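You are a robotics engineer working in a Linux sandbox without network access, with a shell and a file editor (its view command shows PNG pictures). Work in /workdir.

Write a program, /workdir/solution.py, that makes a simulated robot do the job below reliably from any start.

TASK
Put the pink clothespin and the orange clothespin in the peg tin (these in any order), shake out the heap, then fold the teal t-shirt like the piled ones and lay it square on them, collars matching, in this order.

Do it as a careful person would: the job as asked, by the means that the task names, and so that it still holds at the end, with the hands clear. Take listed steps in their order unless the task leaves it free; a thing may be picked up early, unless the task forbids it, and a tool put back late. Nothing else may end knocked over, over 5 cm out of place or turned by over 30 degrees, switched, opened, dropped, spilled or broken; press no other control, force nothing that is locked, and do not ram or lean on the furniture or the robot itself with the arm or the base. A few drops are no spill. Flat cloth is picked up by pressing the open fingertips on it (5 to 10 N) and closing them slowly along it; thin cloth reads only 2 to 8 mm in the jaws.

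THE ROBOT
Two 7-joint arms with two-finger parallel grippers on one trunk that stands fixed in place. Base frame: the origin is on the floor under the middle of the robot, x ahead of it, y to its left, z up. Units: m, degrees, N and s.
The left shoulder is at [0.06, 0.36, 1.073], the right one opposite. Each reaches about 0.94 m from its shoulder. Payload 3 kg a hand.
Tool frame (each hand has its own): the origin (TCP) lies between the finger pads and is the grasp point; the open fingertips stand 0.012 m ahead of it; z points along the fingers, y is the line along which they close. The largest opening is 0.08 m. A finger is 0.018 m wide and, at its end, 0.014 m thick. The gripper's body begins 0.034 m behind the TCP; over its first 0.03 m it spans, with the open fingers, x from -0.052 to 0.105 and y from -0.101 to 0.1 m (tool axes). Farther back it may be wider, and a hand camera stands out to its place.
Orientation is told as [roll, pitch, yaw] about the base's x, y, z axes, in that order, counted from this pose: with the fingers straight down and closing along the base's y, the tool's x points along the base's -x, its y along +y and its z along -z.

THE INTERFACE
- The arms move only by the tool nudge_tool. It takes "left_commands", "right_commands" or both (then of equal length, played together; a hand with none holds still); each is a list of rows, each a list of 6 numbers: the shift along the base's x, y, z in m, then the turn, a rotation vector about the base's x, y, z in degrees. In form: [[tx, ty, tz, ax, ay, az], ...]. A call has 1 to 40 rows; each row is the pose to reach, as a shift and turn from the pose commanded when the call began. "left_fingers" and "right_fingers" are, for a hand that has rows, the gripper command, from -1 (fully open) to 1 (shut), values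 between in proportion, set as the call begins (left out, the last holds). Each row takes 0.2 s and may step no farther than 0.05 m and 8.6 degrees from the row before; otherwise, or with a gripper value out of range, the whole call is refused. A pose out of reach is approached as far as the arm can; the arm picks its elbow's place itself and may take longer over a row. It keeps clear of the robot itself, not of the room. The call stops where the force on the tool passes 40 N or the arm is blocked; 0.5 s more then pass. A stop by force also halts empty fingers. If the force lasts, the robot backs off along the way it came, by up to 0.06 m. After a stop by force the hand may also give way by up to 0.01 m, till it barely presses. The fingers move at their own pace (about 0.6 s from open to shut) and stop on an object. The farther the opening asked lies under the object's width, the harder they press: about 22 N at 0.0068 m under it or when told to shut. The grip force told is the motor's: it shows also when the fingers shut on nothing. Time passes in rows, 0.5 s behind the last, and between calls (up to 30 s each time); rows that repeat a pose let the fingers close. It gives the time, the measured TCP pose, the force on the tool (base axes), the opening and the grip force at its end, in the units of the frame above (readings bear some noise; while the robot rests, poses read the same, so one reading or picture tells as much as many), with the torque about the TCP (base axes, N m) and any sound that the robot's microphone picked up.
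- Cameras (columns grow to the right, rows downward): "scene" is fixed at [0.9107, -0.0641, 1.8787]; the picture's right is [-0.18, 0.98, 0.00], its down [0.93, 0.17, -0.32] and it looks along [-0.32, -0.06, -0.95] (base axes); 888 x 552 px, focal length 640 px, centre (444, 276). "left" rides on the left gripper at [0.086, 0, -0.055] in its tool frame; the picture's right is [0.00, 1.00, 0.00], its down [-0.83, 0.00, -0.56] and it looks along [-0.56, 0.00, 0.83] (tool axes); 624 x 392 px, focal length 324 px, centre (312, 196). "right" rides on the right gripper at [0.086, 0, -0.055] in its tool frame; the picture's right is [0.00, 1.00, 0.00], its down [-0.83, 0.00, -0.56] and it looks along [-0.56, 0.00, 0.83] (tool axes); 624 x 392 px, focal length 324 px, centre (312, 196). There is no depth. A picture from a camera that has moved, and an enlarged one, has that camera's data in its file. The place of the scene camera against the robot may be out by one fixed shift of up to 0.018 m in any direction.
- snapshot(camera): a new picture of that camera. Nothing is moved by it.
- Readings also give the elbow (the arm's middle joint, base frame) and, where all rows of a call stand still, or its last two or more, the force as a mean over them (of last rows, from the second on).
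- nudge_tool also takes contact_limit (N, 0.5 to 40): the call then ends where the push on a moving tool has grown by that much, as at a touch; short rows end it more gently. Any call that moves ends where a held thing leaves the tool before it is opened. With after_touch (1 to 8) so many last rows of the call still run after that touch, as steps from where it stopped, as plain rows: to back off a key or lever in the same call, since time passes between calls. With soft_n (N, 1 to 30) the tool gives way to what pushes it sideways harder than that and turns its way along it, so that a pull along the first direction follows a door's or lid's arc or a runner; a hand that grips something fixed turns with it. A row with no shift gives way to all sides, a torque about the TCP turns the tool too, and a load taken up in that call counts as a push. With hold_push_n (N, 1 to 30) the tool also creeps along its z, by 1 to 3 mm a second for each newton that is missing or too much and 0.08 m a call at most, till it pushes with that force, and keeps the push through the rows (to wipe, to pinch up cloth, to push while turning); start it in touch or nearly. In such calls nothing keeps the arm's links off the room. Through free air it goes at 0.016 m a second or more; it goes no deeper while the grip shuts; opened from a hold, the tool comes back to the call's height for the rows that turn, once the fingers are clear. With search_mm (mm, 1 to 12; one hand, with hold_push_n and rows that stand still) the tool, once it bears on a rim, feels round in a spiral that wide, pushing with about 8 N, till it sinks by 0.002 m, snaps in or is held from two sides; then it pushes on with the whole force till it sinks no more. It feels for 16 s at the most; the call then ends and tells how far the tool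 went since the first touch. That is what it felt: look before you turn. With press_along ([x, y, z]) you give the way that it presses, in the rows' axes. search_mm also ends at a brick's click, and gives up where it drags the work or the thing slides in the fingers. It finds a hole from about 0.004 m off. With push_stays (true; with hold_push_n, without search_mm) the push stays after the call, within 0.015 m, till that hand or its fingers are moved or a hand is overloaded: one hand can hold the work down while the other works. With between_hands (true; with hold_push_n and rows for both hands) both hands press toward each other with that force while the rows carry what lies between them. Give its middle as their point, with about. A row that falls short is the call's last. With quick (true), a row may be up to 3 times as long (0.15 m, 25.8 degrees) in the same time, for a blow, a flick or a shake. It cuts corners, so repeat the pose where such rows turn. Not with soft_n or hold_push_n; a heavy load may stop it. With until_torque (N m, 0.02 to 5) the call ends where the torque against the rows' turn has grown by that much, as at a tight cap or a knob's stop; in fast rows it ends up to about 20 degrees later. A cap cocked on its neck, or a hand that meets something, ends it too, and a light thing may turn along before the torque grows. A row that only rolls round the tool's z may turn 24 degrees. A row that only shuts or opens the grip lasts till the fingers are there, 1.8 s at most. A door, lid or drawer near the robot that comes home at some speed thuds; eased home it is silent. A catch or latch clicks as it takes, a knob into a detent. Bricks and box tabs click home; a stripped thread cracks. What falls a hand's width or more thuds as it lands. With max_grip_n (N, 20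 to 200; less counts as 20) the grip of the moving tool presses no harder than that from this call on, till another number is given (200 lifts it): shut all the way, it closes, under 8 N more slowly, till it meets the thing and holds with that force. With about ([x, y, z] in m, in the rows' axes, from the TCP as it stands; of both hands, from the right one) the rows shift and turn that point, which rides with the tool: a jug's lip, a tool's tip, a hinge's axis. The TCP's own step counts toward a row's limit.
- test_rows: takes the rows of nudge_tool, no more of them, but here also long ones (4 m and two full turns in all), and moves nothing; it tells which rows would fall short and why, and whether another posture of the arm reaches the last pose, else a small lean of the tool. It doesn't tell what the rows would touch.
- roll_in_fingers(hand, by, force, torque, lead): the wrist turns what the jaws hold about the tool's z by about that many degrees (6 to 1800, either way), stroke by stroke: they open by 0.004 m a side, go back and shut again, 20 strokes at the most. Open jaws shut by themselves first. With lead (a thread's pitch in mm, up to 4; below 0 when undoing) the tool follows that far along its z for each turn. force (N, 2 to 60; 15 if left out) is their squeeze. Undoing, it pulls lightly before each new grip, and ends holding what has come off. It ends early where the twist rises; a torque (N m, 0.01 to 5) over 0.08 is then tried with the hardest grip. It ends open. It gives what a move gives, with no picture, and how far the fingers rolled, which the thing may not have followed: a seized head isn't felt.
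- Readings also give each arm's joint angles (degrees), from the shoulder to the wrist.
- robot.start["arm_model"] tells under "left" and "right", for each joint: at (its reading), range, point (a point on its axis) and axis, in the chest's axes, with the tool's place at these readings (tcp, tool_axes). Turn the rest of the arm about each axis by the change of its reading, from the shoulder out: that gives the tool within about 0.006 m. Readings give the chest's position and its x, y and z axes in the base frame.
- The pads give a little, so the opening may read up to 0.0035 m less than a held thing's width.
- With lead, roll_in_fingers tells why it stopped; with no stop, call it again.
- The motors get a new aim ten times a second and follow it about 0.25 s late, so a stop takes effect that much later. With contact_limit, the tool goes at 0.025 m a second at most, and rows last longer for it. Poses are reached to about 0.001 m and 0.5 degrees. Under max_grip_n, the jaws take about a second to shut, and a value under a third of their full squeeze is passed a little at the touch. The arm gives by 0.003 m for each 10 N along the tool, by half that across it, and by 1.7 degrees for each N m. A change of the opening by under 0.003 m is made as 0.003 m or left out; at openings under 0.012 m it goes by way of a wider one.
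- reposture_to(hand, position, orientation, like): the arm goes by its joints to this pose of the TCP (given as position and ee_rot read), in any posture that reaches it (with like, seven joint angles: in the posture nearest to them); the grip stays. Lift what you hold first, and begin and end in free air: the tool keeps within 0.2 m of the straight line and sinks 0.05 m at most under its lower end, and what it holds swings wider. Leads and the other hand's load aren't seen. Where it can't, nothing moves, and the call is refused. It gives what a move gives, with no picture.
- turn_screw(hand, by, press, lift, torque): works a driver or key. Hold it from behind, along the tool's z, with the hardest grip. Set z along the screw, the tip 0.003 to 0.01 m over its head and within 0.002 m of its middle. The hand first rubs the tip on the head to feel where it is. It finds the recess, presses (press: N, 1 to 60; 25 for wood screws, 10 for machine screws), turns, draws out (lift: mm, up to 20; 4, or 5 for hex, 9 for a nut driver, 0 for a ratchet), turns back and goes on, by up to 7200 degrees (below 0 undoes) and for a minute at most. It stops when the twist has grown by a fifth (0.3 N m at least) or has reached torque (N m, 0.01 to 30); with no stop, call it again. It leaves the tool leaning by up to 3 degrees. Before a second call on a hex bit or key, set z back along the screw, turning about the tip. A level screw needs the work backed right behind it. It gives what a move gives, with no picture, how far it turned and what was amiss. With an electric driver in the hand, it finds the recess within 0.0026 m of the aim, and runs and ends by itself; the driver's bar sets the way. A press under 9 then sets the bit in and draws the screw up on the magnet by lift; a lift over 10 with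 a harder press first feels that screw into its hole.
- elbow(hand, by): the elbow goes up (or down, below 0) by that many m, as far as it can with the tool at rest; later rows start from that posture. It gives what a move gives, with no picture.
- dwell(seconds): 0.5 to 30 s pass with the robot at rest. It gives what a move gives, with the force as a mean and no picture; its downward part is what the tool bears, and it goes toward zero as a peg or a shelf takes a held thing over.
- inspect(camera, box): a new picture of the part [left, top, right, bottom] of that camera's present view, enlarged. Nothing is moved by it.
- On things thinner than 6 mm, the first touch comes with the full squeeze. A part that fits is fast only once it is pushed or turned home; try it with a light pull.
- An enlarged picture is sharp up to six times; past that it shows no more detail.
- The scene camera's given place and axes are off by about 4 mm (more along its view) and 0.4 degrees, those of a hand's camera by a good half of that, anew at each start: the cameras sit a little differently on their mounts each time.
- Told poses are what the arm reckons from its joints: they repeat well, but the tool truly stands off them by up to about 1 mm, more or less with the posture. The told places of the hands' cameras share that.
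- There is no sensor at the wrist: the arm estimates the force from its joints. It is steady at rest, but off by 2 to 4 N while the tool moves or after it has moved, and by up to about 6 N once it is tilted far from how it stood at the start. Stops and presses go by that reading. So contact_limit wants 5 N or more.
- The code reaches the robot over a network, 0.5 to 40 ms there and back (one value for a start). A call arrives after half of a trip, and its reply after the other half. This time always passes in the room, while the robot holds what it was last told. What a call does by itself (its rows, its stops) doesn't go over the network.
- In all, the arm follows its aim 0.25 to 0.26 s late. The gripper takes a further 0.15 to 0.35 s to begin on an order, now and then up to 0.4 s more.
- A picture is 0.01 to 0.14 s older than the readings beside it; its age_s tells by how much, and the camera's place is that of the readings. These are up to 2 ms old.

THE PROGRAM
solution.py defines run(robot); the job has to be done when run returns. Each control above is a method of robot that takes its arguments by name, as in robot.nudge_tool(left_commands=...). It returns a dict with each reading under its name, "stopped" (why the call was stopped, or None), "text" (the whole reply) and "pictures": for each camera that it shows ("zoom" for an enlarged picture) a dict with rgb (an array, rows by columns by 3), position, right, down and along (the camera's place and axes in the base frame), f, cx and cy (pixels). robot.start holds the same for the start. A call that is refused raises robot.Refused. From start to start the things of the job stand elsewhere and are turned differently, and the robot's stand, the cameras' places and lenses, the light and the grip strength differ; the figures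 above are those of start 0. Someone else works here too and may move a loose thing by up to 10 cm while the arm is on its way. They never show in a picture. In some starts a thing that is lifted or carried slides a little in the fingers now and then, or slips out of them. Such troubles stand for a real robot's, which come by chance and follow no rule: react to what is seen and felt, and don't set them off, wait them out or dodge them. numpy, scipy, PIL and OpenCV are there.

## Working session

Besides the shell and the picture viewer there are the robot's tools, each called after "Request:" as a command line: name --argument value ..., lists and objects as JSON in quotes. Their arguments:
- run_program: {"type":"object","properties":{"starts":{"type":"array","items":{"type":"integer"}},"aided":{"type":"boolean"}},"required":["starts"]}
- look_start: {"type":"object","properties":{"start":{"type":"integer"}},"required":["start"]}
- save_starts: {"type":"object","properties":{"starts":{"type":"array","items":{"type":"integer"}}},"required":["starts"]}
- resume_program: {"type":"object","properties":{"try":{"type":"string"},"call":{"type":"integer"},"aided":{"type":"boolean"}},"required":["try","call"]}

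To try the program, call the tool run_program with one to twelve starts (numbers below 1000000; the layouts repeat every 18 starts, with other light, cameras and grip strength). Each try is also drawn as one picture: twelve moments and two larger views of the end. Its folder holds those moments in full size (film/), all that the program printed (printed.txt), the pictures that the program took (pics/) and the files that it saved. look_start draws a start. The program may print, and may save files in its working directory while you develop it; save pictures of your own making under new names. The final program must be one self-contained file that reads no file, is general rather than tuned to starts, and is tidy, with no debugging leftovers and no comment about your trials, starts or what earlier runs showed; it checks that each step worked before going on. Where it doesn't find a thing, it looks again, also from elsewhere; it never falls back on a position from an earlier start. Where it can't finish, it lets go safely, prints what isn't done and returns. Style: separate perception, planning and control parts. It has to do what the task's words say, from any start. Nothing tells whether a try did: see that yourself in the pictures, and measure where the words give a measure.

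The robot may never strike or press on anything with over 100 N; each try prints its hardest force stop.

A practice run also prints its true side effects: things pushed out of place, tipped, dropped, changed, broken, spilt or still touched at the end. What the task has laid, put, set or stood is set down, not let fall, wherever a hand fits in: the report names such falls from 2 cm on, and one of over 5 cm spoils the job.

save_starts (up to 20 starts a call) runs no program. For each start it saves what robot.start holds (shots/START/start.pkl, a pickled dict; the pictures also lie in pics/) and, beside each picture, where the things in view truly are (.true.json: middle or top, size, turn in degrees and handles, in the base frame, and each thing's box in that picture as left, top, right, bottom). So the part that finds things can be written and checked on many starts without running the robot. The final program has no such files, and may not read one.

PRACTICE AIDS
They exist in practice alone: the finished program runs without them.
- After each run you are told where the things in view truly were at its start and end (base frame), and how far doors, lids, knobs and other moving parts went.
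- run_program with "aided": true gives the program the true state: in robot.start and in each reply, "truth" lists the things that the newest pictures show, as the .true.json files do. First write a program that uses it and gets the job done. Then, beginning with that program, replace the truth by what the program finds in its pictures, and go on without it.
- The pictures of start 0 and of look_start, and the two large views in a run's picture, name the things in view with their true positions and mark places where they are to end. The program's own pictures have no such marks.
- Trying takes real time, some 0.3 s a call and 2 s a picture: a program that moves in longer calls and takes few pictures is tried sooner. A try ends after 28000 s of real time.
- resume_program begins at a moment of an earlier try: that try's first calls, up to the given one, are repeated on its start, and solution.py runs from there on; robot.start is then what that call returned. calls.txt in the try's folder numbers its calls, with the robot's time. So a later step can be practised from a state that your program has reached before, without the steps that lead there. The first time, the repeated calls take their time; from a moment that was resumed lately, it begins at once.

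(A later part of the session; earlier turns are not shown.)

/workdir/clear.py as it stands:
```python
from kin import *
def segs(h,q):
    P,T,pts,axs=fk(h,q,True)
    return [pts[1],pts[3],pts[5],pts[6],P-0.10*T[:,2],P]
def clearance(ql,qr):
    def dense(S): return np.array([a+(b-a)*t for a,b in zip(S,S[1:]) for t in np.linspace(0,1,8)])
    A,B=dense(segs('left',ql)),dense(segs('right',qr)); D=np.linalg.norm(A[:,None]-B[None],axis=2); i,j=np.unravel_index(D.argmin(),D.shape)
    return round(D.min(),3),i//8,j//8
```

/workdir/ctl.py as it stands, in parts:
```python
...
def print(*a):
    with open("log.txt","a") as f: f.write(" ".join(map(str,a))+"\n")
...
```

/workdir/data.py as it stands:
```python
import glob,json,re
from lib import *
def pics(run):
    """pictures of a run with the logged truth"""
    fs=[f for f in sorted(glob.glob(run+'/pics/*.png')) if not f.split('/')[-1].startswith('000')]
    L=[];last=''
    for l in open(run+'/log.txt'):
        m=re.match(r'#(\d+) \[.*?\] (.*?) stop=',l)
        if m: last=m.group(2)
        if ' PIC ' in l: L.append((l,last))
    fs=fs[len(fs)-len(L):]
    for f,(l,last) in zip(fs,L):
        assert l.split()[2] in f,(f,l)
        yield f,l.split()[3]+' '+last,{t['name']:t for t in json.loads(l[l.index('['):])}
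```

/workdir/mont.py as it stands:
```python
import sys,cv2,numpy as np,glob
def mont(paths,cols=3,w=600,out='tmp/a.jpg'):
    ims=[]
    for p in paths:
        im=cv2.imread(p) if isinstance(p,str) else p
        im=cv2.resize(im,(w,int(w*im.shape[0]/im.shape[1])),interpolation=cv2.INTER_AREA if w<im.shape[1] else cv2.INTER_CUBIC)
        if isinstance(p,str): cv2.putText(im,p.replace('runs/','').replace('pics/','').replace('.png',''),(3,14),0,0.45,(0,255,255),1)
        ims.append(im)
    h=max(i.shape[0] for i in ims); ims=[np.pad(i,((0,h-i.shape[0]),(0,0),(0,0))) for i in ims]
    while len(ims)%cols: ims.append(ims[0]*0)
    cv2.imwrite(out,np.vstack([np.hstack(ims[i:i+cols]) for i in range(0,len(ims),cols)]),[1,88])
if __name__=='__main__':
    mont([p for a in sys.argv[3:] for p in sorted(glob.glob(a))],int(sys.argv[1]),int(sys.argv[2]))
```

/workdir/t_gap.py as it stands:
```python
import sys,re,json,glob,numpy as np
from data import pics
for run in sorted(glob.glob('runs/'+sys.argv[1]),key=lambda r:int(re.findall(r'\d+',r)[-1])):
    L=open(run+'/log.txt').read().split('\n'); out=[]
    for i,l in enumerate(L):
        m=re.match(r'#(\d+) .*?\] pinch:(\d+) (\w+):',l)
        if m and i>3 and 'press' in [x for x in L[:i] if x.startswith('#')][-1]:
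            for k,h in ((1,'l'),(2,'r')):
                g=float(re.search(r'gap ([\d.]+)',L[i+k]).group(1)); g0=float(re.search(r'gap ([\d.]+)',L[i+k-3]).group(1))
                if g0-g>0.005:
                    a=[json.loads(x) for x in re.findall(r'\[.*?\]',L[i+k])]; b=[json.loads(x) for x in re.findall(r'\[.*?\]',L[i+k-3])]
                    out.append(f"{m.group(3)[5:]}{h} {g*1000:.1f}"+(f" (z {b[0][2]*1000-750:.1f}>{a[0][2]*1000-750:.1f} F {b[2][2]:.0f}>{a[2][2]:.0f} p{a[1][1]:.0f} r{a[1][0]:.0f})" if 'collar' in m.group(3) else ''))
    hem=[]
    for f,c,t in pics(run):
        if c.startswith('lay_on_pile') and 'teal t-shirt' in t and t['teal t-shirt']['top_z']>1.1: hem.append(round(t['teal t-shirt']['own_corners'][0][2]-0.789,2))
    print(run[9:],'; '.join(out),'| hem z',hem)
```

```bash
cd /workdir && cat src/b_see.py
```

```text
# ---------------------------------------------------------------------------------------------
# Perception
# ---------------------------------------------------------------------------------------------

CELL = 0.002
CORNER = np.array([0.36, -0.80])
GRID = np.stack(np.meshgrid(np.arange(CORNER[0], 1.20, CELL), np.arange(CORNER[1], 0.56, CELL), indexing="ij"), -1)
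TABLE_FROM, TABLE_TO = np.array([0.54, -0.616]), np.array([1.35, 0.43])
ON_TABLE = np.all((GRID > TABLE_FROM) & (GRID < TABLE_TO), -1)


def project(picture, points):
    offset = np.asarray(points) - np.array(picture["position"])
    depth = np.maximum(offset @ np.array(picture["along"]), 1e-6)
    return (picture["cx"] + picture["f"] * (offset @ np.array(picture["right"])) / depth,
            picture["cy"] + picture["f"] * (offset @ np.array(picture["down"])) / depth)


class View:
    """A picture laid onto a level plane, its colours told against those of the table's wood."""

    def __init__(self, picture, height):
        column, row = project(picture, np.dstack([GRID, np.full(GRID.shape[:2], height)]))
        rows, columns = picture["rgb"].shape[:2]
        self.seen = (column > 1) & (column < columns - 1) & (row > 1) & (row < picture.get("last_row", rows - 1))
        flat = cv2.remap(np.ascontiguousarray(picture["rgb"]), np.clip(column - 0.5, -9, 9999).astype(np.float32),
                         np.clip(row - 0.5, -9, 9999).astype(np.float32), cv2.INTER_LINEAR)
        red, green, blue = np.moveaxis(np.log(cv2.GaussianBlur(flat.astype(np.float32), (0, 0), 0.7) + 4), -1, 0)
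        wood = picture.get("wood", (0.0, 0.0))
        self.red, self.blue, self.light = red - green - wood[0], blue - green - wood[1], green
        self.table = self.seen & ON_TABLE
        bare = self.table & (abs(self.red) < 0.1) & (abs(self.blue) < 0.1)
        if bare.any():
            self.light = green - np.median(green[bare])

    def cloth(self):
        return self.seen & (self.red < -0.55)

    def yellow(self):
        return self.table & (self.blue < -0.38) & (self.red > -0.4) & ((self.red < 0.12) | (self.blue < -0.75))

    def beige(self):
        return (self.seen & (self.light > 0.35) & (self.red + self.blue < -0.09) & (abs(self.red + 0.27) < 0.17)
                & (self.blue > -0.2))

    def glow(self, colour):
        """How strongly narrow things of a pin's colour stand out from what is round them."""
        red, green, blue = np.exp([self.light + self.red + 0.3, self.light, self.light + self.blue - 0.25])
        strength = red + blue - 2 * green if colour == "pink" else red - blue
        strength = np.where(self.seen, np.maximum(strength, 0), 0).astype(np.float32)
        return strength - cv2.dilate(cv2.morphologyEx(strength, cv2.MORPH_OPEN, disc(0.016)), disc(0.004))


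def wood_colour(picture):
    """The colour in which this camera shows the table, from a picture of the mostly bare top."""
    view = View(picture, TABLE)
    red, blue = view.red[view.table], view.blue[view.table]
    wood = (red > np.percentile(red, 50)) & (red < np.percentile(red, 95))
    return float(np.median(red[wood])), float(np.median(blue[wood]))


def disc(radius):
    size = 2 * int(round(radius / CELL)) + 1
    return cv2.getStructuringElement(cv2.MORPH_ELLIPSE, (size, size))


def blobs(mask, least_area, bridge=0.0, trim=0.0):
    """The filled pieces of a mask, largest first."""
    mask = cv2.morphologyEx(mask.astype(np.uint8), cv2.MORPH_CLOSE, disc(bridge))
    mask = cv2.morphologyEx(ndimage.binary_fill_holes(mask).astype(np.uint8), cv2.MORPH_OPEN, disc(trim))
    _, labels, sizes, _ = cv2.connectedComponentsWithStats(mask)
    areas = sizes[1:, cv2.CC_STAT_AREA] * CELL ** 2
    return [labels == index + 1 for index in np.argsort(-areas) if areas[index] >= least_area]


def wholly_seen(mask, view):
    return view.seen[grown(mask, 0.004)].all()


def sample(image, points):
    """The values of a gridded image at points of the plane."""
    return ndimage.map_coordinates(image, np.moveaxis((points - CORNER) / CELL, -1, 0), order=1, mode="nearest")


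def signed_distance(mask):
    """The distance from the mask's outline, positive inside."""
    inside = mask.astype(np.uint8)
    depth = cv2.distanceTransform(inside, cv2.DIST_L2, 5) - cv2.distanceTransform(1 - inside, cv2.DIST_L2, 5)
    return (depth - 0.5 * np.sign(depth)) * CELL


def box_around(mask, angle=None):
    """The rectangle round a mask, the smallest one unless its angle is given."""
    points = GRID[mask]
    if angle is None:
        _, (first, second), angle = cv2.minAreaRect((1000 * points).astype(np.float32))
        angle = nearest_turn(angle if first >= second else angle + 90, 0, 180)
    frame = Place(points.mean(0), angle)
    low, high = np.percentile(frame.local(points), [0.1, 99.9], axis=0)
    return Box(frame.point(*(low + high) / 2), angle, *(high - low + CELL / 2))


def grown(mask, margin):
    return cv2.dilate(mask.astype(np.uint8), disc(margin)).astype(bool)


def hull(mask):
    filled = np.zeros(mask.shape, np.uint8)
    cv2.fillConvexPoly(filled, cv2.convexHull(cv2.findNonZero(mask.astype(np.uint8))), 1)
    return filled.astype(bool)


def find_pin(picture, colour, height):
    """The pin of this colour, if it lies outside the tin on a top of this height."""
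    view = View(picture, height + 0.01)
    open_table = view.table.copy()
    for mask in blobs(view.yellow(), 0.003, 0.014, 0.01):
        open_table &= ~grown(hull(mask), 0.008)
    glow = view.glow(colour)
    best, best_contrast = None, 0.15
    for level in (0.12, 0.2, 0.35, 0.6):
        for mask in blobs(open_table & (glow > level), 0.0005, bridge=0.004, trim=0.002):
            axis = np.linalg.eigh(np.cov(GRID[mask].T))[1][:, 1]
            pin = box_around(mask, nearest_turn(bearing(axis), 0, 180))
            if not (0.064 < pin.length < 0.095 and 0.013 < pin.width < 0.03 and wholly_seen(mask, view)):
                continue
            ring = grown(mask, 0.01) & ~grown(mask, 0.004)
            contrast = np.percentile(glow[mask], 70) - np.percentile(glow[ring], 95) - 0.1 * level
            lit = mask & (view.light > np.median(view.light[mask]))
            shown = "pink" if np.median(view.blue[lit]) > 0.12 else "orange"
            if contrast > best_contrast and shown == colour and np.median(view.red[lit]) > -0.15:
                best, best_contrast = pin, contrast
    return best


def find_tin(picture):
    """The tin's outline: what it covers both in the plane of its rim and in that of its foot."""
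    rim, foot = View(picture, TIN_RIM), View(picture, TABLE + 0.003)
    for above, below in zip(*(blobs(view.yellow(), 0.006, 0.014, 0.006) for view in (rim, foot))):
        if wholly_seen(above, rim) and (above & below).any():
            tin = box_around(hull(above) & hull(below))
            if 0.11 < tin.length < 0.16 and 0.09 < tin.width < 0.135:
                return tin
    return None


def pins_in(picture, tin):
    """The pins that show on the tin's floor: their middles by colour."""
    view = View(picture, TABLE + 0.015)
    inside = view.seen & np.all(abs(tin.local(GRID)) < [tin.length / 2 - 0.004, tin.width / 2 - 0.004], -1)
    rest, pins = inside & (view.glow("pink") > 0.03), {}
    for colour, hue in (("pink", view.blue > 0.17), ("orange", view.blue < 0.1)):
        for mask in blobs(rest & hue, 0.0002, bridge=0.006)[:1]:
            if box_around(mask).length > 0.035:
                pins[colour] = GRID[mask].mean(0)
                rest &= ~grown(mask, 0.006)
    return pins


def find_pile(picture):
    """The top garment of the pile, ahead being towards its collar."""
    view = View(picture, PILE_TOP - 0.004)
    for mask in blobs(view.beige(), 0.06, 0.006, 0.004):
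        pile = box_around(mask)
        if not (0.3 < pile.length < 0.45 and 0.22 < pile.width < 0.35 and wholly_seen(mask, view)):
            continue
        ahead, left = pile.local(GRID[mask]).T
        corners = ahead[(abs(ahead) > pile.length / 2 - 0.03) & (abs(left) > pile.width / 2 - 0.05)]
        if (corners > 0).sum() > (corners < 0).sum():
            pile.angle = nearest_turn(pile.angle + 180, 0)
        return Box(pile.point((PILE_LENGTH - pile.length) / 2 - 0.004), pile.angle, PILE_LENGTH, PILE_WIDTH)
    return None


def find_stack(picture):
    """The pile with the folded shirt on it."""
    view = View(picture, PILE_TOP + 0.004)
    for mask in blobs(view.beige() | view.cloth(), 0.06, 0.006, 0.03)[:1]:
        stack = box_around(mask)
        if wholly_seen(mask, view):
            return Box(stack.centre, stack.angle, PILE_LENGTH, PILE_WIDTH)
    return None


# Half of the shirt's outline from the back of the neck to the hem, as (ahead, left) with the collar ahead.
OUTLINE = np.array([(0.0, 0.0), (0.005, 0.04), (0.022, 0.076), (0.008, 0.09), (-0.055, 0.205), (-0.17, 0.345),
                    (-0.278, 0.275), (-0.265, 0.228), (-0.638, 0.228)])
LENGTH, HALF_WIDTH = -OUTLINE[-1, 0], OUTLINE[-1, 1]


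def outline_part(side, first, last, spacing=0.008):
    """Points along the outline between two of its corners, and the outward normals there."""
    points, normals = [], []
    for start, end in zip(OUTLINE[first:last], OUTLINE[first + 1:last + 1]):
        length = np.linalg.norm(end - start)
        count = max(int(length / spacing), 1)
        points += [start + (end - start) * (index + 0.5) / count for index in range(count)]
        normals += [np.array([end[1] - start[1], start[0] - end[0]]) / length] * count
    return np.hstack([np.array(points) * [1, side], np.array(normals) * [1, side]])


def shirt_mask(picture, height=TABLE + 0.003):
    """Where the teal cloth shows, and what the picture sees at all."""
    view = View(picture, height)
    pieces = blobs(view.cloth(), 0.002, bridge=0.002, trim=0.002)
    return np.any(pieces, 0) if pieces else np.zeros_like(view.seen), view.seen


def outline_points(mask):
    return GRID[mask & ~ndimage.binary_erosion(mask)]


def find_footprint(pictures):
    """What the shirt covers in all the pictures; one alone would add the ground hidden behind it."""
    masks, seen = zip(*(shirt_mask(picture, TABLE + 0.008) for picture in pictures))
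    pieces = blobs(np.any(masks, 0) & np.all(np.array(masks) | ~np.array(seen), 0), 0.008, trim=0.004)
    return pieces[0] if pieces else None


def find_tip(mask, reach):
    """The point of the outline that sticks out farthest by a measure, and the way into the cloth from it."""
    points = outline_points(mask)
    measure = reach(points)
    tip = points[np.argmax(measure)]
    tip = points[(np.linalg.norm(points - tip, axis=1) < 0.02) & (measure > measure.max() - 0.004)].mean(0)
    near = GRID[mask & (np.linalg.norm(GRID - tip, axis=-1) < 0.035)]
    return Place(tip, bearing(near.mean(0) - tip))


def fit_outline(mask, seen, model, angles, near=None):
    """The place of the neck that lays these outline points best on the mask's edge, and their misfit."""
    depth, unseen = signed_distance(mask), grown(~seen, 0.004).astype(np.float32)

    def misfits(points, normals, margin):
        wrong = np.stack([sample(depth, points + margin * normals) + margin,
                          sample(depth, points - margin * normals) - margin])
        return np.where(sample(unseen, points) > 0, 0.008, wrong)

    necks = outline_points(mask & seen)[::3]
    if near is not None:
        necks = necks[np.linalg.norm(necks - near, axis=1) < 0.05]
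    if not len(necks):
        return None, np.inf
    guesses = []
    for angle in angles:
        turned = Place(np.zeros(2), angle)
        points, normals = turned.point(*model[::2, :2].T), turned.point(*model[::2, 2:].T)
        cost = np.minimum(abs(misfits(necks[:, None] + points, normals, 0.01)), 0.015).mean((0, 2))
        guesses.append((cost.min(), *necks[cost.argmin()], angle / 200))

    def residuals(guess):
        turned = Place(np.zeros(2), 200 * guess[2])
        return misfits(guess[:2] + turned.point(*model[:, :2].T), turned.point(*model[:, 2:].T), 0.004).ravel()

    fits = [optimize.least_squares(residuals, guess[1:], loss="cauchy", f_scale=0.003, x_scale=0.01,
                                   diff_step=0.001) for guess in sorted(guesses)[:4]]
    best = min(fits, key=lambda fit: fit.cost)
    return Place(best.x[:2], nearest_turn(200 * best.x[2], 0)), float(np.minimum(abs(best.fun), 0.015).mean())


def find_neck(picture, about, near=None):
    """The back of the neck, from the outline of a collar that points about towards an angle."""
    model = np.vstack([outline_part(side, 0, 2) for side in (1, -1)])
    neck, misfit = fit_outline(*shirt_mask(picture, TABLE + 0.005), model, about + np.arange(-25, 26, 5), near)
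    note('NECKFIT', neck and neck.centre, neck and neck.angle, misfit)
    return neck if misfit < 0.004 else None


def covered(mask, line, reach=0.7):
    """From where to where along a line the mask lies."""
    ahead = np.arange(-reach, reach, CELL)
    inside = ahead[sample(mask.astype(np.float32), line.point(ahead)) > 0.5]
    return (inside.min(), inside.max()) if len(inside) else (np.nan, np.nan)


def find_hem(picture, neck):
    """The middle of the hem where it lies on the pile, ahead being towards the collar."""
    mask, _ = shirt_mask(picture, PILE_TOP + 0.003)
    axis = Place(neck.point(-LENGTH), 90.0)
    left = np.linspace(-0.15, 0.15, 31)
    ahead = np.array([covered(mask, Place(axis.point(0, aside), axis.angle), 0.2)[0] for aside in left])
    if np.isnan(ahead).mean() > 0.3:
        return None
    slope, offset, *_ = stats.theilslopes(ahead[~np.isnan(ahead)], left[~np.isnan(ahead)])
    return Place(axis.point(offset), axis.angle - np.degrees(np.arctan(slope)))


def spread_width(picture, near_edge):
    """How far the shirt reaches ahead of its near edge along most of its body, as far as the picture tells."""
    mask, seen = shirt_mask(picture)
    bare = seen & ~mask & (GRID[..., 0] > near_edge + 0.25)
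    widths = [covered(bare, Place(np.array([near_edge, y]), 0.0))[0] for y in np.linspace(-0.35, 0.0, 15)]
    return np.percentile(np.nan_to_num(widths, nan=2 * HALF_WIDTH), 30)
```

```bash
cd /workdir && cat st.py fin.py t_end.py t_hang.py notes.py && python notes.py 'ENDGAP|SPAN|STRETCH|FOLDEDGE' runs/026_* | cut -c1-330
```

```text
import sys,glob
from data import pics
from lib import *
from mont import mont
# usage: st.py run_prefix caller_regex camera z x0,x1,y0,y1 res cols [index list]
import re
def select(pre,rx,cam,idx=None):
    for run in sorted(glob.glob(f'runs/{pre}'),key=lambda r:(r.split('_')[0],int(re.findall(r'\d+',r)[-1]))):
        try: got=[(f,c,t) for f,c,t in pics(run) if re.search(rx,c) and cam in f]
        except Exception as e: print(run,e); continue
        if idx is not None: got=[got[i] for i in idx if -len(got)<=i<len(got)]
        yield from got
if __name__=='__main__':
    pre,rx,cam=sys.argv[1:4]; idx=[int(i) for i in sys.argv[8].split(',')] if len(sys.argv)>8 else None
    ims=[]
    for f,c,t in select(pre,rx,cam,idx):
        if sys.argv[4]=='raw':
            im=cv2.imread(f)
            if sys.argv[5]!='-':
                l,tp,r,b=map(int,sys.argv[5].split(',')); im=im[tp:b,l:r].copy()
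            w=int(sys.argv[6]); im=cv2.resize(im,(w,w*im.shape[0]//im.shape[1]),interpolation=cv2.INTER_AREA if w<im.shape[1] else cv2.INTER_CUBIC)
        else:
            z=float(sys.argv[4]); x0,x1,y0,y1=map(float,sys.argv[5].split(',')); res=float(sys.argv[6])
            im=grid(ortho(loadpic(f),z,(x0,x1),(y0,y1),res),(x0,x1),(y0,y1),res)[:,:,::-1].copy()
        cv2.putText(im,f.replace('runs/','').replace('pics/','').replace('.png',''),(30,im.shape[0]-8),0,0.42,(0,255,255),1); ims.append(im)
    mont(ims,int(sys.argv[7]),ims[0].shape[1])
"""final state in the pile's frame: fin.py runglob caller_regex cam idx"""
import sys,glob,re
from data import pics
from lib import *
from mont import mont
def frame_ortho(p,c,ang,z,res=0.001,A=0.26,B=0.22):
    a=np.arange(A,-A,-res); b=np.arange(B,-B,-res); X,Y=np.meshgrid(a,b,indexing='ij'); t=np.radians(ang)
    P=np.stack([c[0]+X*np.cos(t)-Y*np.sin(t),c[1]+X*np.sin(t)+Y*np.cos(t),np.full_like(X,z)],-1)
    uv=project(p,P).astype(np.float32)-0.5
    im=cv2.remap(p['rgb'],uv[...,0],uv[...,1],cv2.INTER_CUBIC)[:,:,::-1].copy()
    for m,col in((0,(0,255,255)),(0.025,(0,0,255)),(-0.025,(0,0,255))):
        o=im.copy(); cv2.rectangle(o,(int((B-0.143-m)/res),int((A-0.186-m)/res)),(int((B+0.143+m)/res),int((A+0.186+m)/res)),col,1); im=cv2.addWeighted(im,0.45,o,0.55,0)
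    return im
if __name__=='__main__':
    ims=[]; idx=[int(i) for i in sys.argv[4].split(',')]; res=float(sys.argv[5]) if len(sys.argv)>5 else 0.0012
    for run in sorted(glob.glob('runs/'+sys.argv[1]),key=lambda r:(r.split('_')[0],int(re.findall(r'\d+',r)[-1]))):
        b=None; got=[]
        for f,c,t in pics(run):
            b=t.get('folded beige t-shirt',b)
            if re.search(sys.argv[2],c) and sys.argv[3] in f: got.append((f,b))
        for i in idx:
            if -len(got)<=i<len(got):
                f,b=got[i]; im=frame_ortho(loadpic(f),b['centre'],b['yaw']+90,0.797,res)
                cv2.putText(im,f.replace('runs/','').replace('pics/','')[:-4],(3,12),0,0.42,(0,255,255),1); ims.append(im)
    mont(ims,min(len(ims),int(sys.argv[6]) if len(sys.argv)>6 else 4),ims[0].shape[1])
from sol import *
from st import select
from lib import ortho,grid
from mont import mont
import sys,re,json,cv2
ims=[]
for f,c,t in select(sys.argv[1],'take_collar_end','right',[0]):
    T=[v for k,v in t.items() if 'teal' in k][0]; X=(0.44,0.93); Y=(-0.40,0.15); r=0.0013
    im=grid(ortho(pic(f),0.757,X,Y,r),X,Y,r)[:,:,::-1].copy()
    px=lambda p:(int((Y[1]-p[1])/r),int((X[1]-p[0])/r))
    K=T['own_corners']; cv2.line(im,px(K[0]),px(K[1]),(0,0,255),1)
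    L=open(f.split('/pics')[0]+'/log.txt').read().split('\n'); i=[k for k,l in enumerate(L) if l.startswith('ENDGAP')]
    if i:
        k0=[m for m,x in enumerate(L) if x.startswith('NECKFIT') and m<i[0]][-1]; j=[k for k,l in enumerate(L) if 'press:' in l and k>k0][0]
        for q in [json.loads(re.search(r'\[.*?\]',L[j+k]).group(0)) for k in (1,2)]: cv2.circle(im,px(q),6,(255,0,255),2)
        cv2.putText(im,f[9:16]+' '+L[i[0]][6:],(30,im.shape[0]-8),0,0.5,(0,255,255),1)
    ims.append(im)
mont(ims,4,ims[0].shape[1])
from data import pics
import glob,re,sys,numpy as np
for run in sorted(glob.glob('runs/'+sys.argv[1]),key=lambda r:int(re.findall(r'\d+',r)[-1])):
    A=list(pics(run))
    P=[(f,c,t) for f,c,t in A if re.match('(look:\\d+ )?lay_on_pile',c) and 'scene' in f]
    if not P: continue
    b=[t['folded beige t-shirt'] for f,c,t in A if 'folded beige t-shirt' in t and t['folded beige t-shirt']['yaw']<-120][-1]
    c=np.array(b['centre'][:2]); a=np.radians(b['yaw']+90); R=np.array([[np.cos(a),np.sin(a)],[-np.sin(a),np.cos(a)]])
    loc=lambda p:' '.join('%4d'%v for v in 1000*np.r_[R@(np.array(p[:2])-c),p[2]-0.789])
    for k in map(int,sys.argv[2].split(',')):
        T=P[k][2].get('teal t-shirt')
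        if T: print(run[-7:].rjust(8),k,b['yaw']+90,'|hemL',loc(T['own_corners'][0]),'|hemR',loc(T['own_corners'][1]),'|slR',loc(T['own_corners'][2]),'|slL',loc(T['own_corners'][3]),'|neck',loc(T['neck']))
"""notes and force stops only"""
import sys,re
keys=sys.argv[1]
for d in sys.argv[2:]:
    L=open(d+'/log.txt').read().split('\n'); out=[]
    for i,l in enumerate(L):
        if re.match(keys,l): out.append(l)
        elif l.startswith('#') and ('limit at 40' in l or 'left the tool' in l or 'blocked' in l): out.append('!'+l.split()[0]+' '+l.split()[3]+(' 40N' if 'limit' in l else ' lost' if 'left the' in l else ' blocked')+re.search(r'\((\w)',l[l.index('stop='):]).group(1))
    print(d[5:],'; '.join(out))
026_start0 STRETCH 0.7689; STRETCH 0.5851; SPAN 0.34; STRETCH 0.3789; FOLDEDGE [0.5721, 0.06] -0.008 -0.082; ENDGAP 0.0074 0.3235 -0.1454; SPAN 0.2468; STRETCH 0.258
026_start1 !#106 pinch:822 40Nr; STRETCH 0.7633; STRETCH 0.606; SPAN 0.3398; STRETCH 0.3788; FOLDEDGE [0.5724, 0.0596] -0.01 -0.076; ENDGAP 0.0068 0.3413 -0.1662; SPAN 0.2481; STRETCH 0.2679
026_start13 !#113 pinch:822 40Nr; STRETCH 0.7407; STRETCH 0.5948; SPAN 0.3395; STRETCH 0.3795; FOLDEDGE [0.574, 0.0595] -0.01 -0.068; ENDGAP 0.0076 0.3261 -0.1294; SPAN 0.2453; STRETCH 0.2711
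026_start14 STRETCH 0.7581; STRETCH 0.563; SPAN 0.3382; STRETCH 0.3778; FOLDEDGE [0.5717, 0.055] -0.004 -0.084; ENDGAP 0.0065 0.3176 -0.1346; SPAN 0.2475; STRETCH 0.2581
026_start17 STRETCH 0.7161; STRETCH 0.5694; SPAN 0.3396; STRETCH 0.3788; FOLDEDGE [0.5722, 0.0699] -0.004 -0.082; ENDGAP 0.0063 0.3366 -0.1463; SPAN 0.2464; STRETCH 0.2647
026_start2 STRETCH 0.7401; STRETCH 0.5662; SPAN 0.3401; STRETCH 0.378; FOLDEDGE [0.5725, 0.0522] 0.0 -0.088; ENDGAP 0.0061 0.3145 -0.1464; SPAN 0.245; STRETCH 0.2778
026_start3 STRETCH 0.7559; STRETCH 0.5516; SPAN 0.3382; STRETCH 0.3772; FOLDEDGE [0.5722, 0.0663] -0.004 -0.08; ENDGAP 0.0068 0.3322 -0.1454; SPAN 0.2439; STRETCH 0.2635; !#178 slide_pile:795 40Nr
026_start4 STRETCH 0.7473; STRETCH 0.5815; SPAN 0.3389; STRETCH 0.3787; FOLDEDGE [0.5719, 0.0527] -0.004 -0.08; ENDGAP 0.0065 0.3281 -0.1445; SPAN 0.2467; STRETCH 0.2699
026_start5 STRETCH 0.7554; STRETCH 0.5817; SPAN 0.3392; STRETCH 0.3802; FOLDEDGE [0.5716, 0.0666] -0.004 -0.078; ENDGAP 0.0084 0.3338 -0.146; SPAN 0.2468; STRETCH 0.2631
026_start7 STRETCH 0.7494; STRETCH 0.5983; SPAN 0.3382; STRETCH 0.3778; FOLDEDGE [0.5729, 0.0475] -0.004 -0.088; ENDGAP 0.007 0.336 -0.128; SPAN 0.2465; STRETCH 0.2786
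026_start8 !#117 pinch:822 40Nr; STRETCH 0.7433; STRETCH 0.583; SPAN 0.3376; STRETCH 0.3771; FOLDEDGE [0.5718, 0.059] 0.004 -0.08; ENDGAP 0.0073 0.318 -0.1466; SPAN 0.2462; STRETCH 0.2651
026_start9 !#98 pinch:822 40Nr; STRETCH 0.7482; STRETCH 0.5812
```

```bash
cd /workdir && python t_gap.py '026_*'; cat mock2.py; ls runs | tail -14
```

```text
start0 lobel 6.1; tailr 4.5; shoulderl 2.9; waistl 4.2; waistr 3.5; fold_endl 3.8 | hem z []
start1 lobel 4.2; tailr 28.9; shoulderl 2.7; waistl 3.4; waistr 3.4; fold_endl 3.0 | hem z []
start2 lobel 4.6; tailr 4.2; shoulderl 3.8; waistl 3.0; waistr 4.2; fold_endl 2.7 | hem z []
start3 lobel 4.6; tailr 4.2; shoulderl 3.4; waistl 3.0; waistr 3.4; fold_endl 2.7 | hem z []
start4 lobel 7.2; tailr 6.1; shoulderl 3.4; waistl 2.3; waistr 4.2; fold_endl 3.8 | hem z []
start5 lobel 5.4; tailr 6.0; shoulderl 3.0; waistl 3.0; waistr 4.2; fold_endl 3.9 | hem z []
start7 lobel 7.3; tailr 4.7; shoulderl 4.0; waistl 3.0; waistr 4.0; fold_endl 4.0 | hem z []
start8 lobel 6.5; tailr 5.8; shoulderl 3.7; waistl 2.9; waistr 3.7; fold_endl 3.6 | hem z []
start9 lobel 7.8; tailr 21.3; shoulderl 4.2 | hem z []
start13 lobel 8.4; tailr 5.8; shoulderl 3.8; waistl 2.8; waistr 3.8; fold_endl 2.8 | hem z []
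start14 lobel 6.7; tailr 4.9; shoulderl 3.5; waistl 2.7; waistr 3.5; fold_endl 4.3 | hem z []
start17 lobel 7.0; tailr 3.7; shoulderl 3.2; waistl 3.0; waistr 4.0; fold_endl 2.5 | hem z []
"""kinematic dry run with faked perception: prints rows out of reach, joint jumps, and arm clearances"""
import sys,types,numpy as np,pickle,os,traceback
from kin import *
from ctl import R0
from clear import clearance
class Refused(Exception): pass
def who():
    f=sys._getframe(2); w=[]
    while f and len(w)<2:
        if f.f_code.co_filename=='solution.py' and f.f_code.co_name not in('move','travel','stay','set_gap','call','reposture'): w.append(f"{f.f_code.co_name}:{f.f_lineno}")
        f=f.f_back
    return ' '.join(w)
def stack():
    f=sys._getframe(1); w=[]
    while f: w.append(f.f_code.co_name); f=f.f_back
    return w
class Mock:
    Refused=Refused
    def __init__(s,n):
        s.start=pickle.load(open(f'/workdir/shots/{n}/start.pkl','rb')); s.t=0; s.n=0
        s.q={h:np.array(s.start[h+'_joint angles'],float) for h in ('left','right')}
        s.cmd={h:fk(h,s.q[h]) for h in s.q}; s.gap={h:0.08 for h in s.q}; s.F={h:[0,0,0] for h in s.q}; s.stop=None; s.marks={}
    def reply(s):
        d=dict(s.start); d.update(time=s.t,stopped=s.stop,truth=[]); s.stop=None
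        for h in s.q:
            P,T=fk(h,s.q[h]); d[h+'_position']=P.round(4).tolist(); d[h+'_ee_rot']=Rot.from_matrix(T@R0).as_euler("xyz",degrees=True).round(2).tolist(); d[h+'_joint angles']=s.q[h].round().tolist(); d[h+'_finger_gap']=s.gap[h]; d[h+'_wrist_force']=s.F[h]
        return d
    def snapshot(s,camera): return s.reply()
    def reposture_to(s,hand,position,orientation,like=None):
        R=rpy(*orientation); q,e,a=ik(hand,position,R,like if like is not None else s.q[hand],200)
        if e>0.002: print('reposture fails',hand,position,who())
        s.q[hand]=q; s.cmd[hand]=(np.array(position,float),R); s.t+=4; print('  repost',hand,q.round(),clearance(s.q['left'],s.q['right'])); return s.reply()
    def dwell(s,seconds): s.t+=seconds; return s.reply()
    def nudge_tool(s,quick=False,**a):
        k=3 if quick else 1; s.n+=1; H=[h for h in s.q if h+'_commands' in a]; st=stack()
        for w in st:
            if w in STEPS: s.marks.setdefault(w,round(s.t))
        rows={h:np.array(a[h+'_commands']) for h in H}; n=len(rows[H[0]]); assert 1<=n<=40
        base=dict(s.cmd); prev={h:np.zeros(6) for h in H}; worst={h:0 for h in H}; dq={h:0 for h in H}; cl=(9,)
        for h in H:
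            s.F[h]=[0,0,0]
            if h+'_fingers' in a: s.gap[h]=max(0.012 if 'pick_pin' in st else 0.0065,(1-a[h+'_fingers'])*0.04)
        if 'stretch' in st:
            d=np.linalg.norm(base['left'][0]-base['right'][0]); want=0.76 if 'lay_diagonal' in st else 0.56 if 'shake_out' in st else d+0.01
            for h in H: rows[h]=rows[h]*(want-d)/2/np.linalg.norm(rows[h][-1,:3])
            s.stop='contact'
        for i in range(n):
            for h in H:
                r=rows[h][i]; p0,Ra=base[h]
                assert np.linalg.norm(r[:3]-prev[h][:3])<=0.05*k+1e-9
                assert (Rot.from_rotvec(r[3:],degrees=True)*Rot.from_rotvec(prev[h][3:],degrees=True).inv()).magnitude()<=np.radians(8.6*k)
                prev[h]=r; p=p0+r[:3]
                if 'hold_push_n' in a and 'between_hands' not in a:
                    s.F[h]=(-8*Ra[:,2]).tolist()
                    if n>1: p=p+0.014*Ra[:,2]
                s.cmd[h]=(p,Rot.from_rotvec(r[3:],degrees=True).as_matrix()@Ra)
                q,e,an=ik(h,*s.cmd[h],s.q[h]); dq[h]=max(dq[h],np.abs(q-s.q[h]).max()); s.q[h]=q; worst[h]=max(worst[h],e,an/1000)
            cl=min(cl,clearance(s.q['left'],s.q['right']))
        for h in H:
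            if worst[h]>0.002 or dq[h]>25*(1.6 if quick else 1) or VERB: print('call',s.n,who(),h,'short %.3f'%worst[h],'dq %.0f'%dq[h],s.cmd[h][0].round(3),s.q[h].round())
        if cl[0]<0.19: print('   clearance',who(),cl)
        s.t+=0.5+0.2*n; return s.reply()
VERB='-v' in sys.argv
STEPS='put_pins_in_tin slide_pile take_lobe take_tail lay_diagonal take_shoulder shake_out take_waist lay_doubled take_fold_end take_collar_end lay_on_pile'.split()
n=int(sys.argv[1]); m=Mock(n); os.chdir('/workdir/tmp'); open('log.txt','w')
G={}; exec(compile(open('/workdir/solution.py').read(),'solution.py','exec'),G)
Place,Box,GRID=G['Place'],G['Box'],G['GRID']; A=np.array
S=dict(pin=0,pile=0)
def rect(x0,x1,y0,y1): return (GRID[...,0]>x0)&(GRID[...,0]<x1)&(GRID[...,1]>y0)&(GRID[...,1]<y1)
def dot(x,y,r): return np.linalg.norm(GRID-[x,y],axis=-1)<r
G['wood_colour']=lambda p:(0,0)
G['find_footprint']=lambda ps: dot(0.73,-0.005,0.11)|(dot(0.665,-0.10,0.03) if n in(0,1,3,7,9) else dot(0.79,0.08,0.03))
G['find_tin']=lambda p:Box(A([0.65,0.31]),80.,0.135,0.11)
def npick(): return S['pin']
G['pins_in']=lambda p,t:{c:A([0.65,0.33]) for c in ('pink','orange')[:S['pin']//2]}
def find_pin(p,c,h):
    if S['pin']%2: return Box(A([0.6,0.16]),0.,0.076,0.02)
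    return Box(A([0.65,-0.58] if c=='pink' else [0.86,-0.55]),10.,0.076,0.02)
G['find_pin']=find_pin
lp=G['Job'].lay_pin
def lay_pin(*a): lp(*a); S['pin']+=1
G['Job'].lay_pin=lay_pin
def pile_now():
    return S.get('at') or Place(A([0.76,-0.38]),3.)
sp=G['Job'].slide_pile
def slide_pile(j,goal): sp(j,goal); S['at']=goal
G['Job'].slide_pile=slide_pile
def find_pile(p,*a): q=pile_now(); return Box(q.centre,q.angle,0.372,0.286)
G['find_pile']=G['find_stack']=find_pile
G['Job'].locate_pile.__defaults__=(find_pile,); G['Job'].bring_pile.__defaults__=G['Job'].bring_pile.__defaults__[:-1]+(find_pile,)
def shirt_mask(p,*a):
    st=stack()
    return (rect(0.64,0.68,-0.08,0.2) if 'take_tail' in st else rect(0.57,0.92,-0.37,0.075) if 'take_fold_end' in st else rect(0.525,0.98,-0.48,0.2)),np.ones(GRID.shape[:2],bool)
G['shirt_mask']=shirt_mask
G['fit_outline']=lambda *a,**k:(Place(A([0.72,0.187]),131.) if 'take_shoulder' in stack() else Place(A([0.76,0.14]),86.) if 'take_waist' in stack() else Place(A([0.795,-0.15]),1.),0.002)
G['run'](m); print('time',m.t,m.marks); os.system('grep -A30 Traceback log.txt')
025_start8
025_start9
026_start0
026_start1
026_start13
026_start14
026_start17
026_start2
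026_start3
026_start4
026_start5
026_start7
026_start8
026_start9
```

```bash
cd /workdir && python st.py '026_*' 'lay_on_pile' scene 0.80 0.35,1.0,-0.78,-0.13 0.0018 4 1 && python -c "
from PIL import Image; print(Image.open('/workdir/tmp/a.jpg').size)"
```

```text
(1448, 1086)
```

View /workdir/tmp/a.jpg

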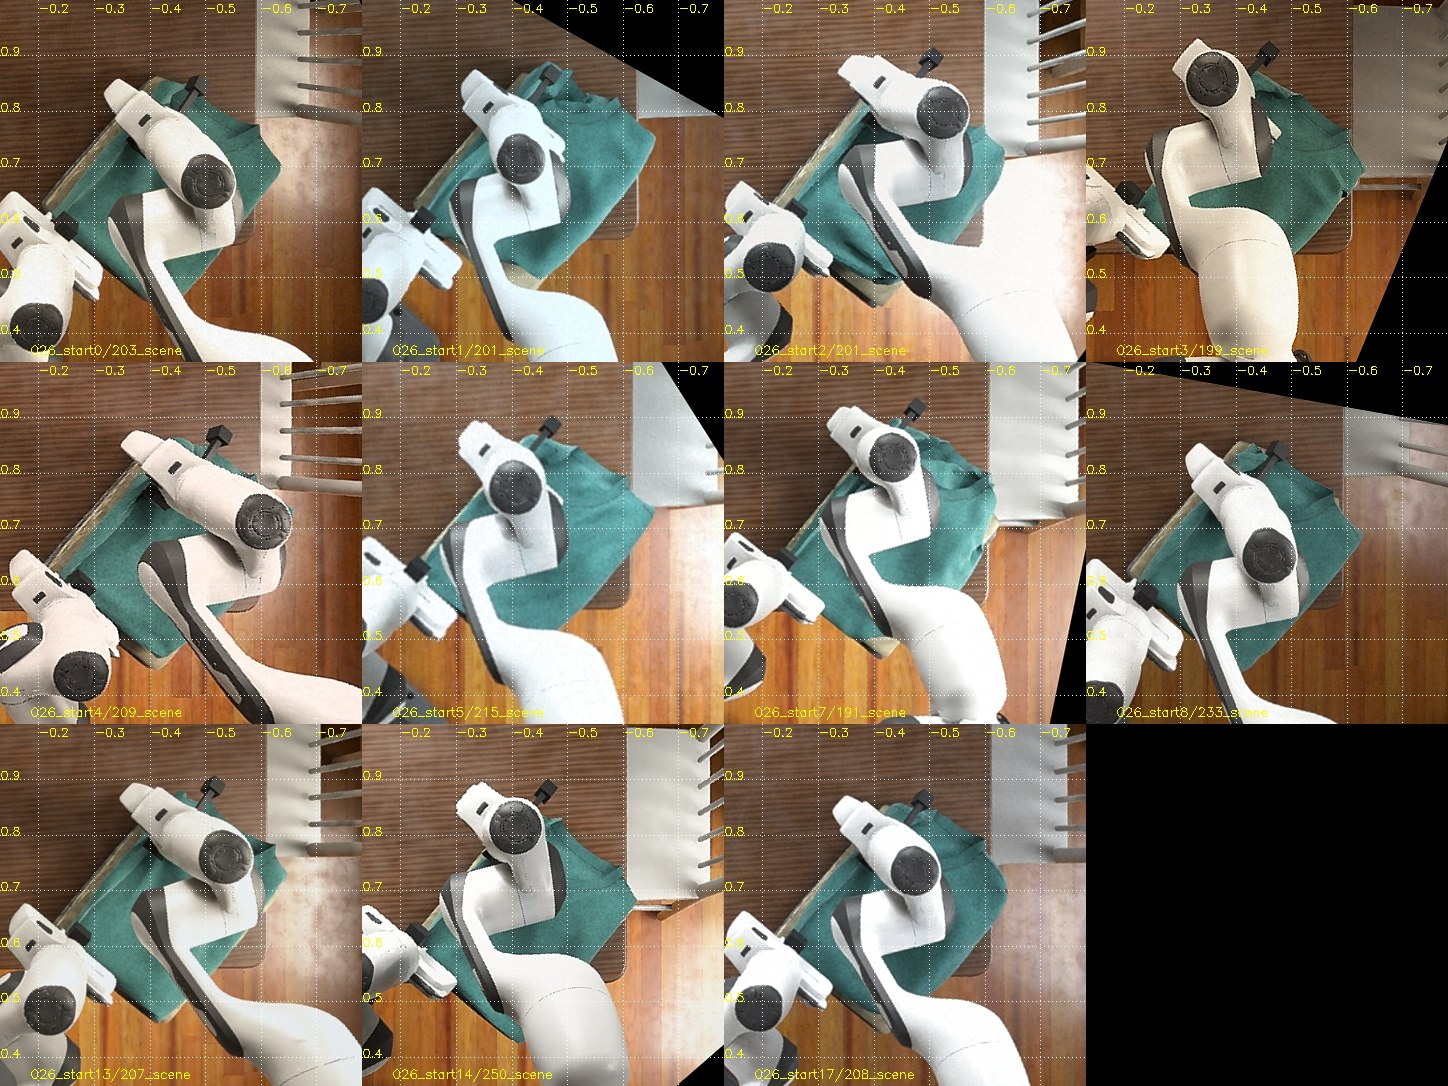

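```bash
cd /workdir && for s in 1 13 8 0; do echo == $s; grep -n -A12 '^TAIL' runs/026_start$s/log.txt | grep -v '^[0-9]*-     l' | cut -c1-220; done
```

```text
== 1
267:TAIL [0.63, -0.0148] 99.5079
268-#103 [152.0s rt754] pinch:818 take_tail:865 stop=None
270-     r [0.6267, 0.0048, 0.7824] [0.0, 0.1, 90.2] F [0.0, 0.0, 0.7] gap 0.0551 q [31.3, 45.1, 1.6, 96.3, -1.9, 38.6, -56.2]
271-#104 [153.9s rt781] press:579 pinch:820 stop=None
273-     r [0.6269, 0.0048, 0.7679] [0.0, 0.1, 90.2] F [0.4, 1.1, 1.3] gap 0.0551 q [31.3, 46.8, 1.6, 95.7, -2.1, 37.6, -56.2]
274-#105 [155.8s rt806] press:579 pinch:820 stop=None
276-     r [0.6275, 0.004, 0.7626] [-0.1, 0.0, 90.2] F [-0.8, -0.9, 6.8] gap 0.0547 q [31.2, 47.5, 1.7, 95.4, -2.1, 37.1, -56.2]
277-#106 [156.9s rt820] pinch:822 take_tail:865 stop=stopped in row 1 (right hand): the force on the tool passed its limit at 40 N (the readings are from after the stop); the commanded pose is now the measured one
279-     r [0.6281, 0.0054, 0.7625] [-0.1, 0.0, 90.2] F [-1.0, 0.0, 1.1] gap 0.0289 q [31.2, 47.7, 1.7, 95.0, -2.2, 37.3, -56.1]
== 13
277:TAIL [0.616, -0.0278] 91.7302
278-#111 [152.5s rt926] pinch:818 take_tail:865 stop=None
280-     r [0.6146, -0.0094, 0.782] [0.0, -0.1, 89.9] F [2.4, 0.5, -1.2] gap 0.055 q [43.9, 43.5, -12.3, 100.9, 14.3, 37.0, -66.5]
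281-#112 [154.4s rt948] press:579 pinch:820 stop=None
283-     r [0.6155, -0.0082, 0.762] [0.1, -0.1, 89.9] F [-0.6, -2.6, 9.4] gap 0.055 q [43.2, 46.1, -11.5, 99.6, 14.4, 35.7, -66.5]
284-#113 [155.6s rt965] pinch:822 take_tail:865 stop=stopped in row 1 (right hand): the force on the tool passed its limit at 40 N (the readings are from after the stop); the commanded pose is now the measured one
286-     r [0.6161, -0.0072, 0.7619] [0.1, 0.0, 89.9] F [3.0, 2.8, 1.0] gap 0.0058 q [43.2, 46.2, -11.4, 99.3, 14.3, 36.0, -66.4]
287-#114 [156.9s rt984] pinch:822 take_tail:865 stop=None
289-     r [0.616, -0.0072, 0.762] [0.2, -0.1, 90.0] F [2.6, 0.5, 0.1] gap 0.0041 q [43.2, 46.2, -11.4, 99.3, 14.3, 36.1, -66.4]
== 8
296:TAIL [0.659, -0.017] 93.969
297-#114 [166.9s rt940] pinch:818 take_tail:865 stop=None
299-     r [0.6574, 0.0018, 0.7828] [0.0, 0.2, 89.8] F [-1.0, 0.9, 1.1] gap 0.0551 q [34.3, 48.8, -3.6, 89.1, 3.9, 42.3, -60.8]
300-#115 [168.9s rt962] press:579 pinch:820 stop=None
302-     r [0.6571, 0.0015, 0.7676] [0.0, 0.1, 89.9] F [0.5, -0.1, 1.0] gap 0.0551 q [34.1, 50.5, -3.4, 88.5, 3.8, 41.1, -60.8]
303-#116 [170.8s rt984] press:579 pinch:820 stop=None
305-     r [0.6571, 0.0019, 0.7619] [0.1, 0.0, 89.9] F [-1.3, -0.2, 7.8] gap 0.0551 q [33.9, 51.3, -3.2, 88.2, 3.9, 40.7, -60.9]
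306-#117 [171.9s rt1001] pinch:822 take_tail:865 stop=stopped in row 1 (right hand): the force on the tool passed its limit at 40 N (the readings are from after the stop); the commanded pose is now the measured one
308-     r [0.658, 0.002, 0.7619] [0.3, 0.1, 89.8] F [-1.4, 1.2, 2.8] gap 0.0058 q [33.8, 51.5, -3.1, 87.7, 3.9, 41.2, -60.9]
== 0
278:TAIL [0.637, -0.025] 106.9201
279-#108 [153.8s rt828] pinch:818 take_tail:865 stop=None
281-     r [0.6335, -0.0035, 0.783] [0.0, -0.6, 89.1] F [1.1, 0.9, -0.8] gap 0.0547 q [30.5, 45.1, 1.5, 96.3, -0.8, 38.4, -57.0]
282-#109 [155.8s rt848] press:579 pinch:820 stop=None
284-     r [0.6343, -0.0031, 0.7642] [0.1, -0.7, 89.2] F [-1.0, 0.6, 5.5] gap 0.055 q [30.3, 47.5, 1.6, 95.2, -0.9, 37.1, -57.0]
285-#110 [159.1s rt889] pinch:822 take_tail:865 stop=None
287-     r [0.6341, -0.0029, 0.7643] [-0.3, -0.6, 89.3] F [-1.2, 2.8, 3.4] gap 0.0045 q [30.5, 47.4, 1.5, 95.5, -1.2, 36.6, -56.8]
288-#111 [163.9s rt963] lay_diagonal:870 run:1010 stop=None
290-     r [0.5602, -0.3488, 1.3568] [-35.2, 0.3, 89.9] F [2.3, 0.6, 0.0] gap 0.0042 q [15.9, -28.4, -10.6, 117.4, -9.9, 55.7, -82.0]
```

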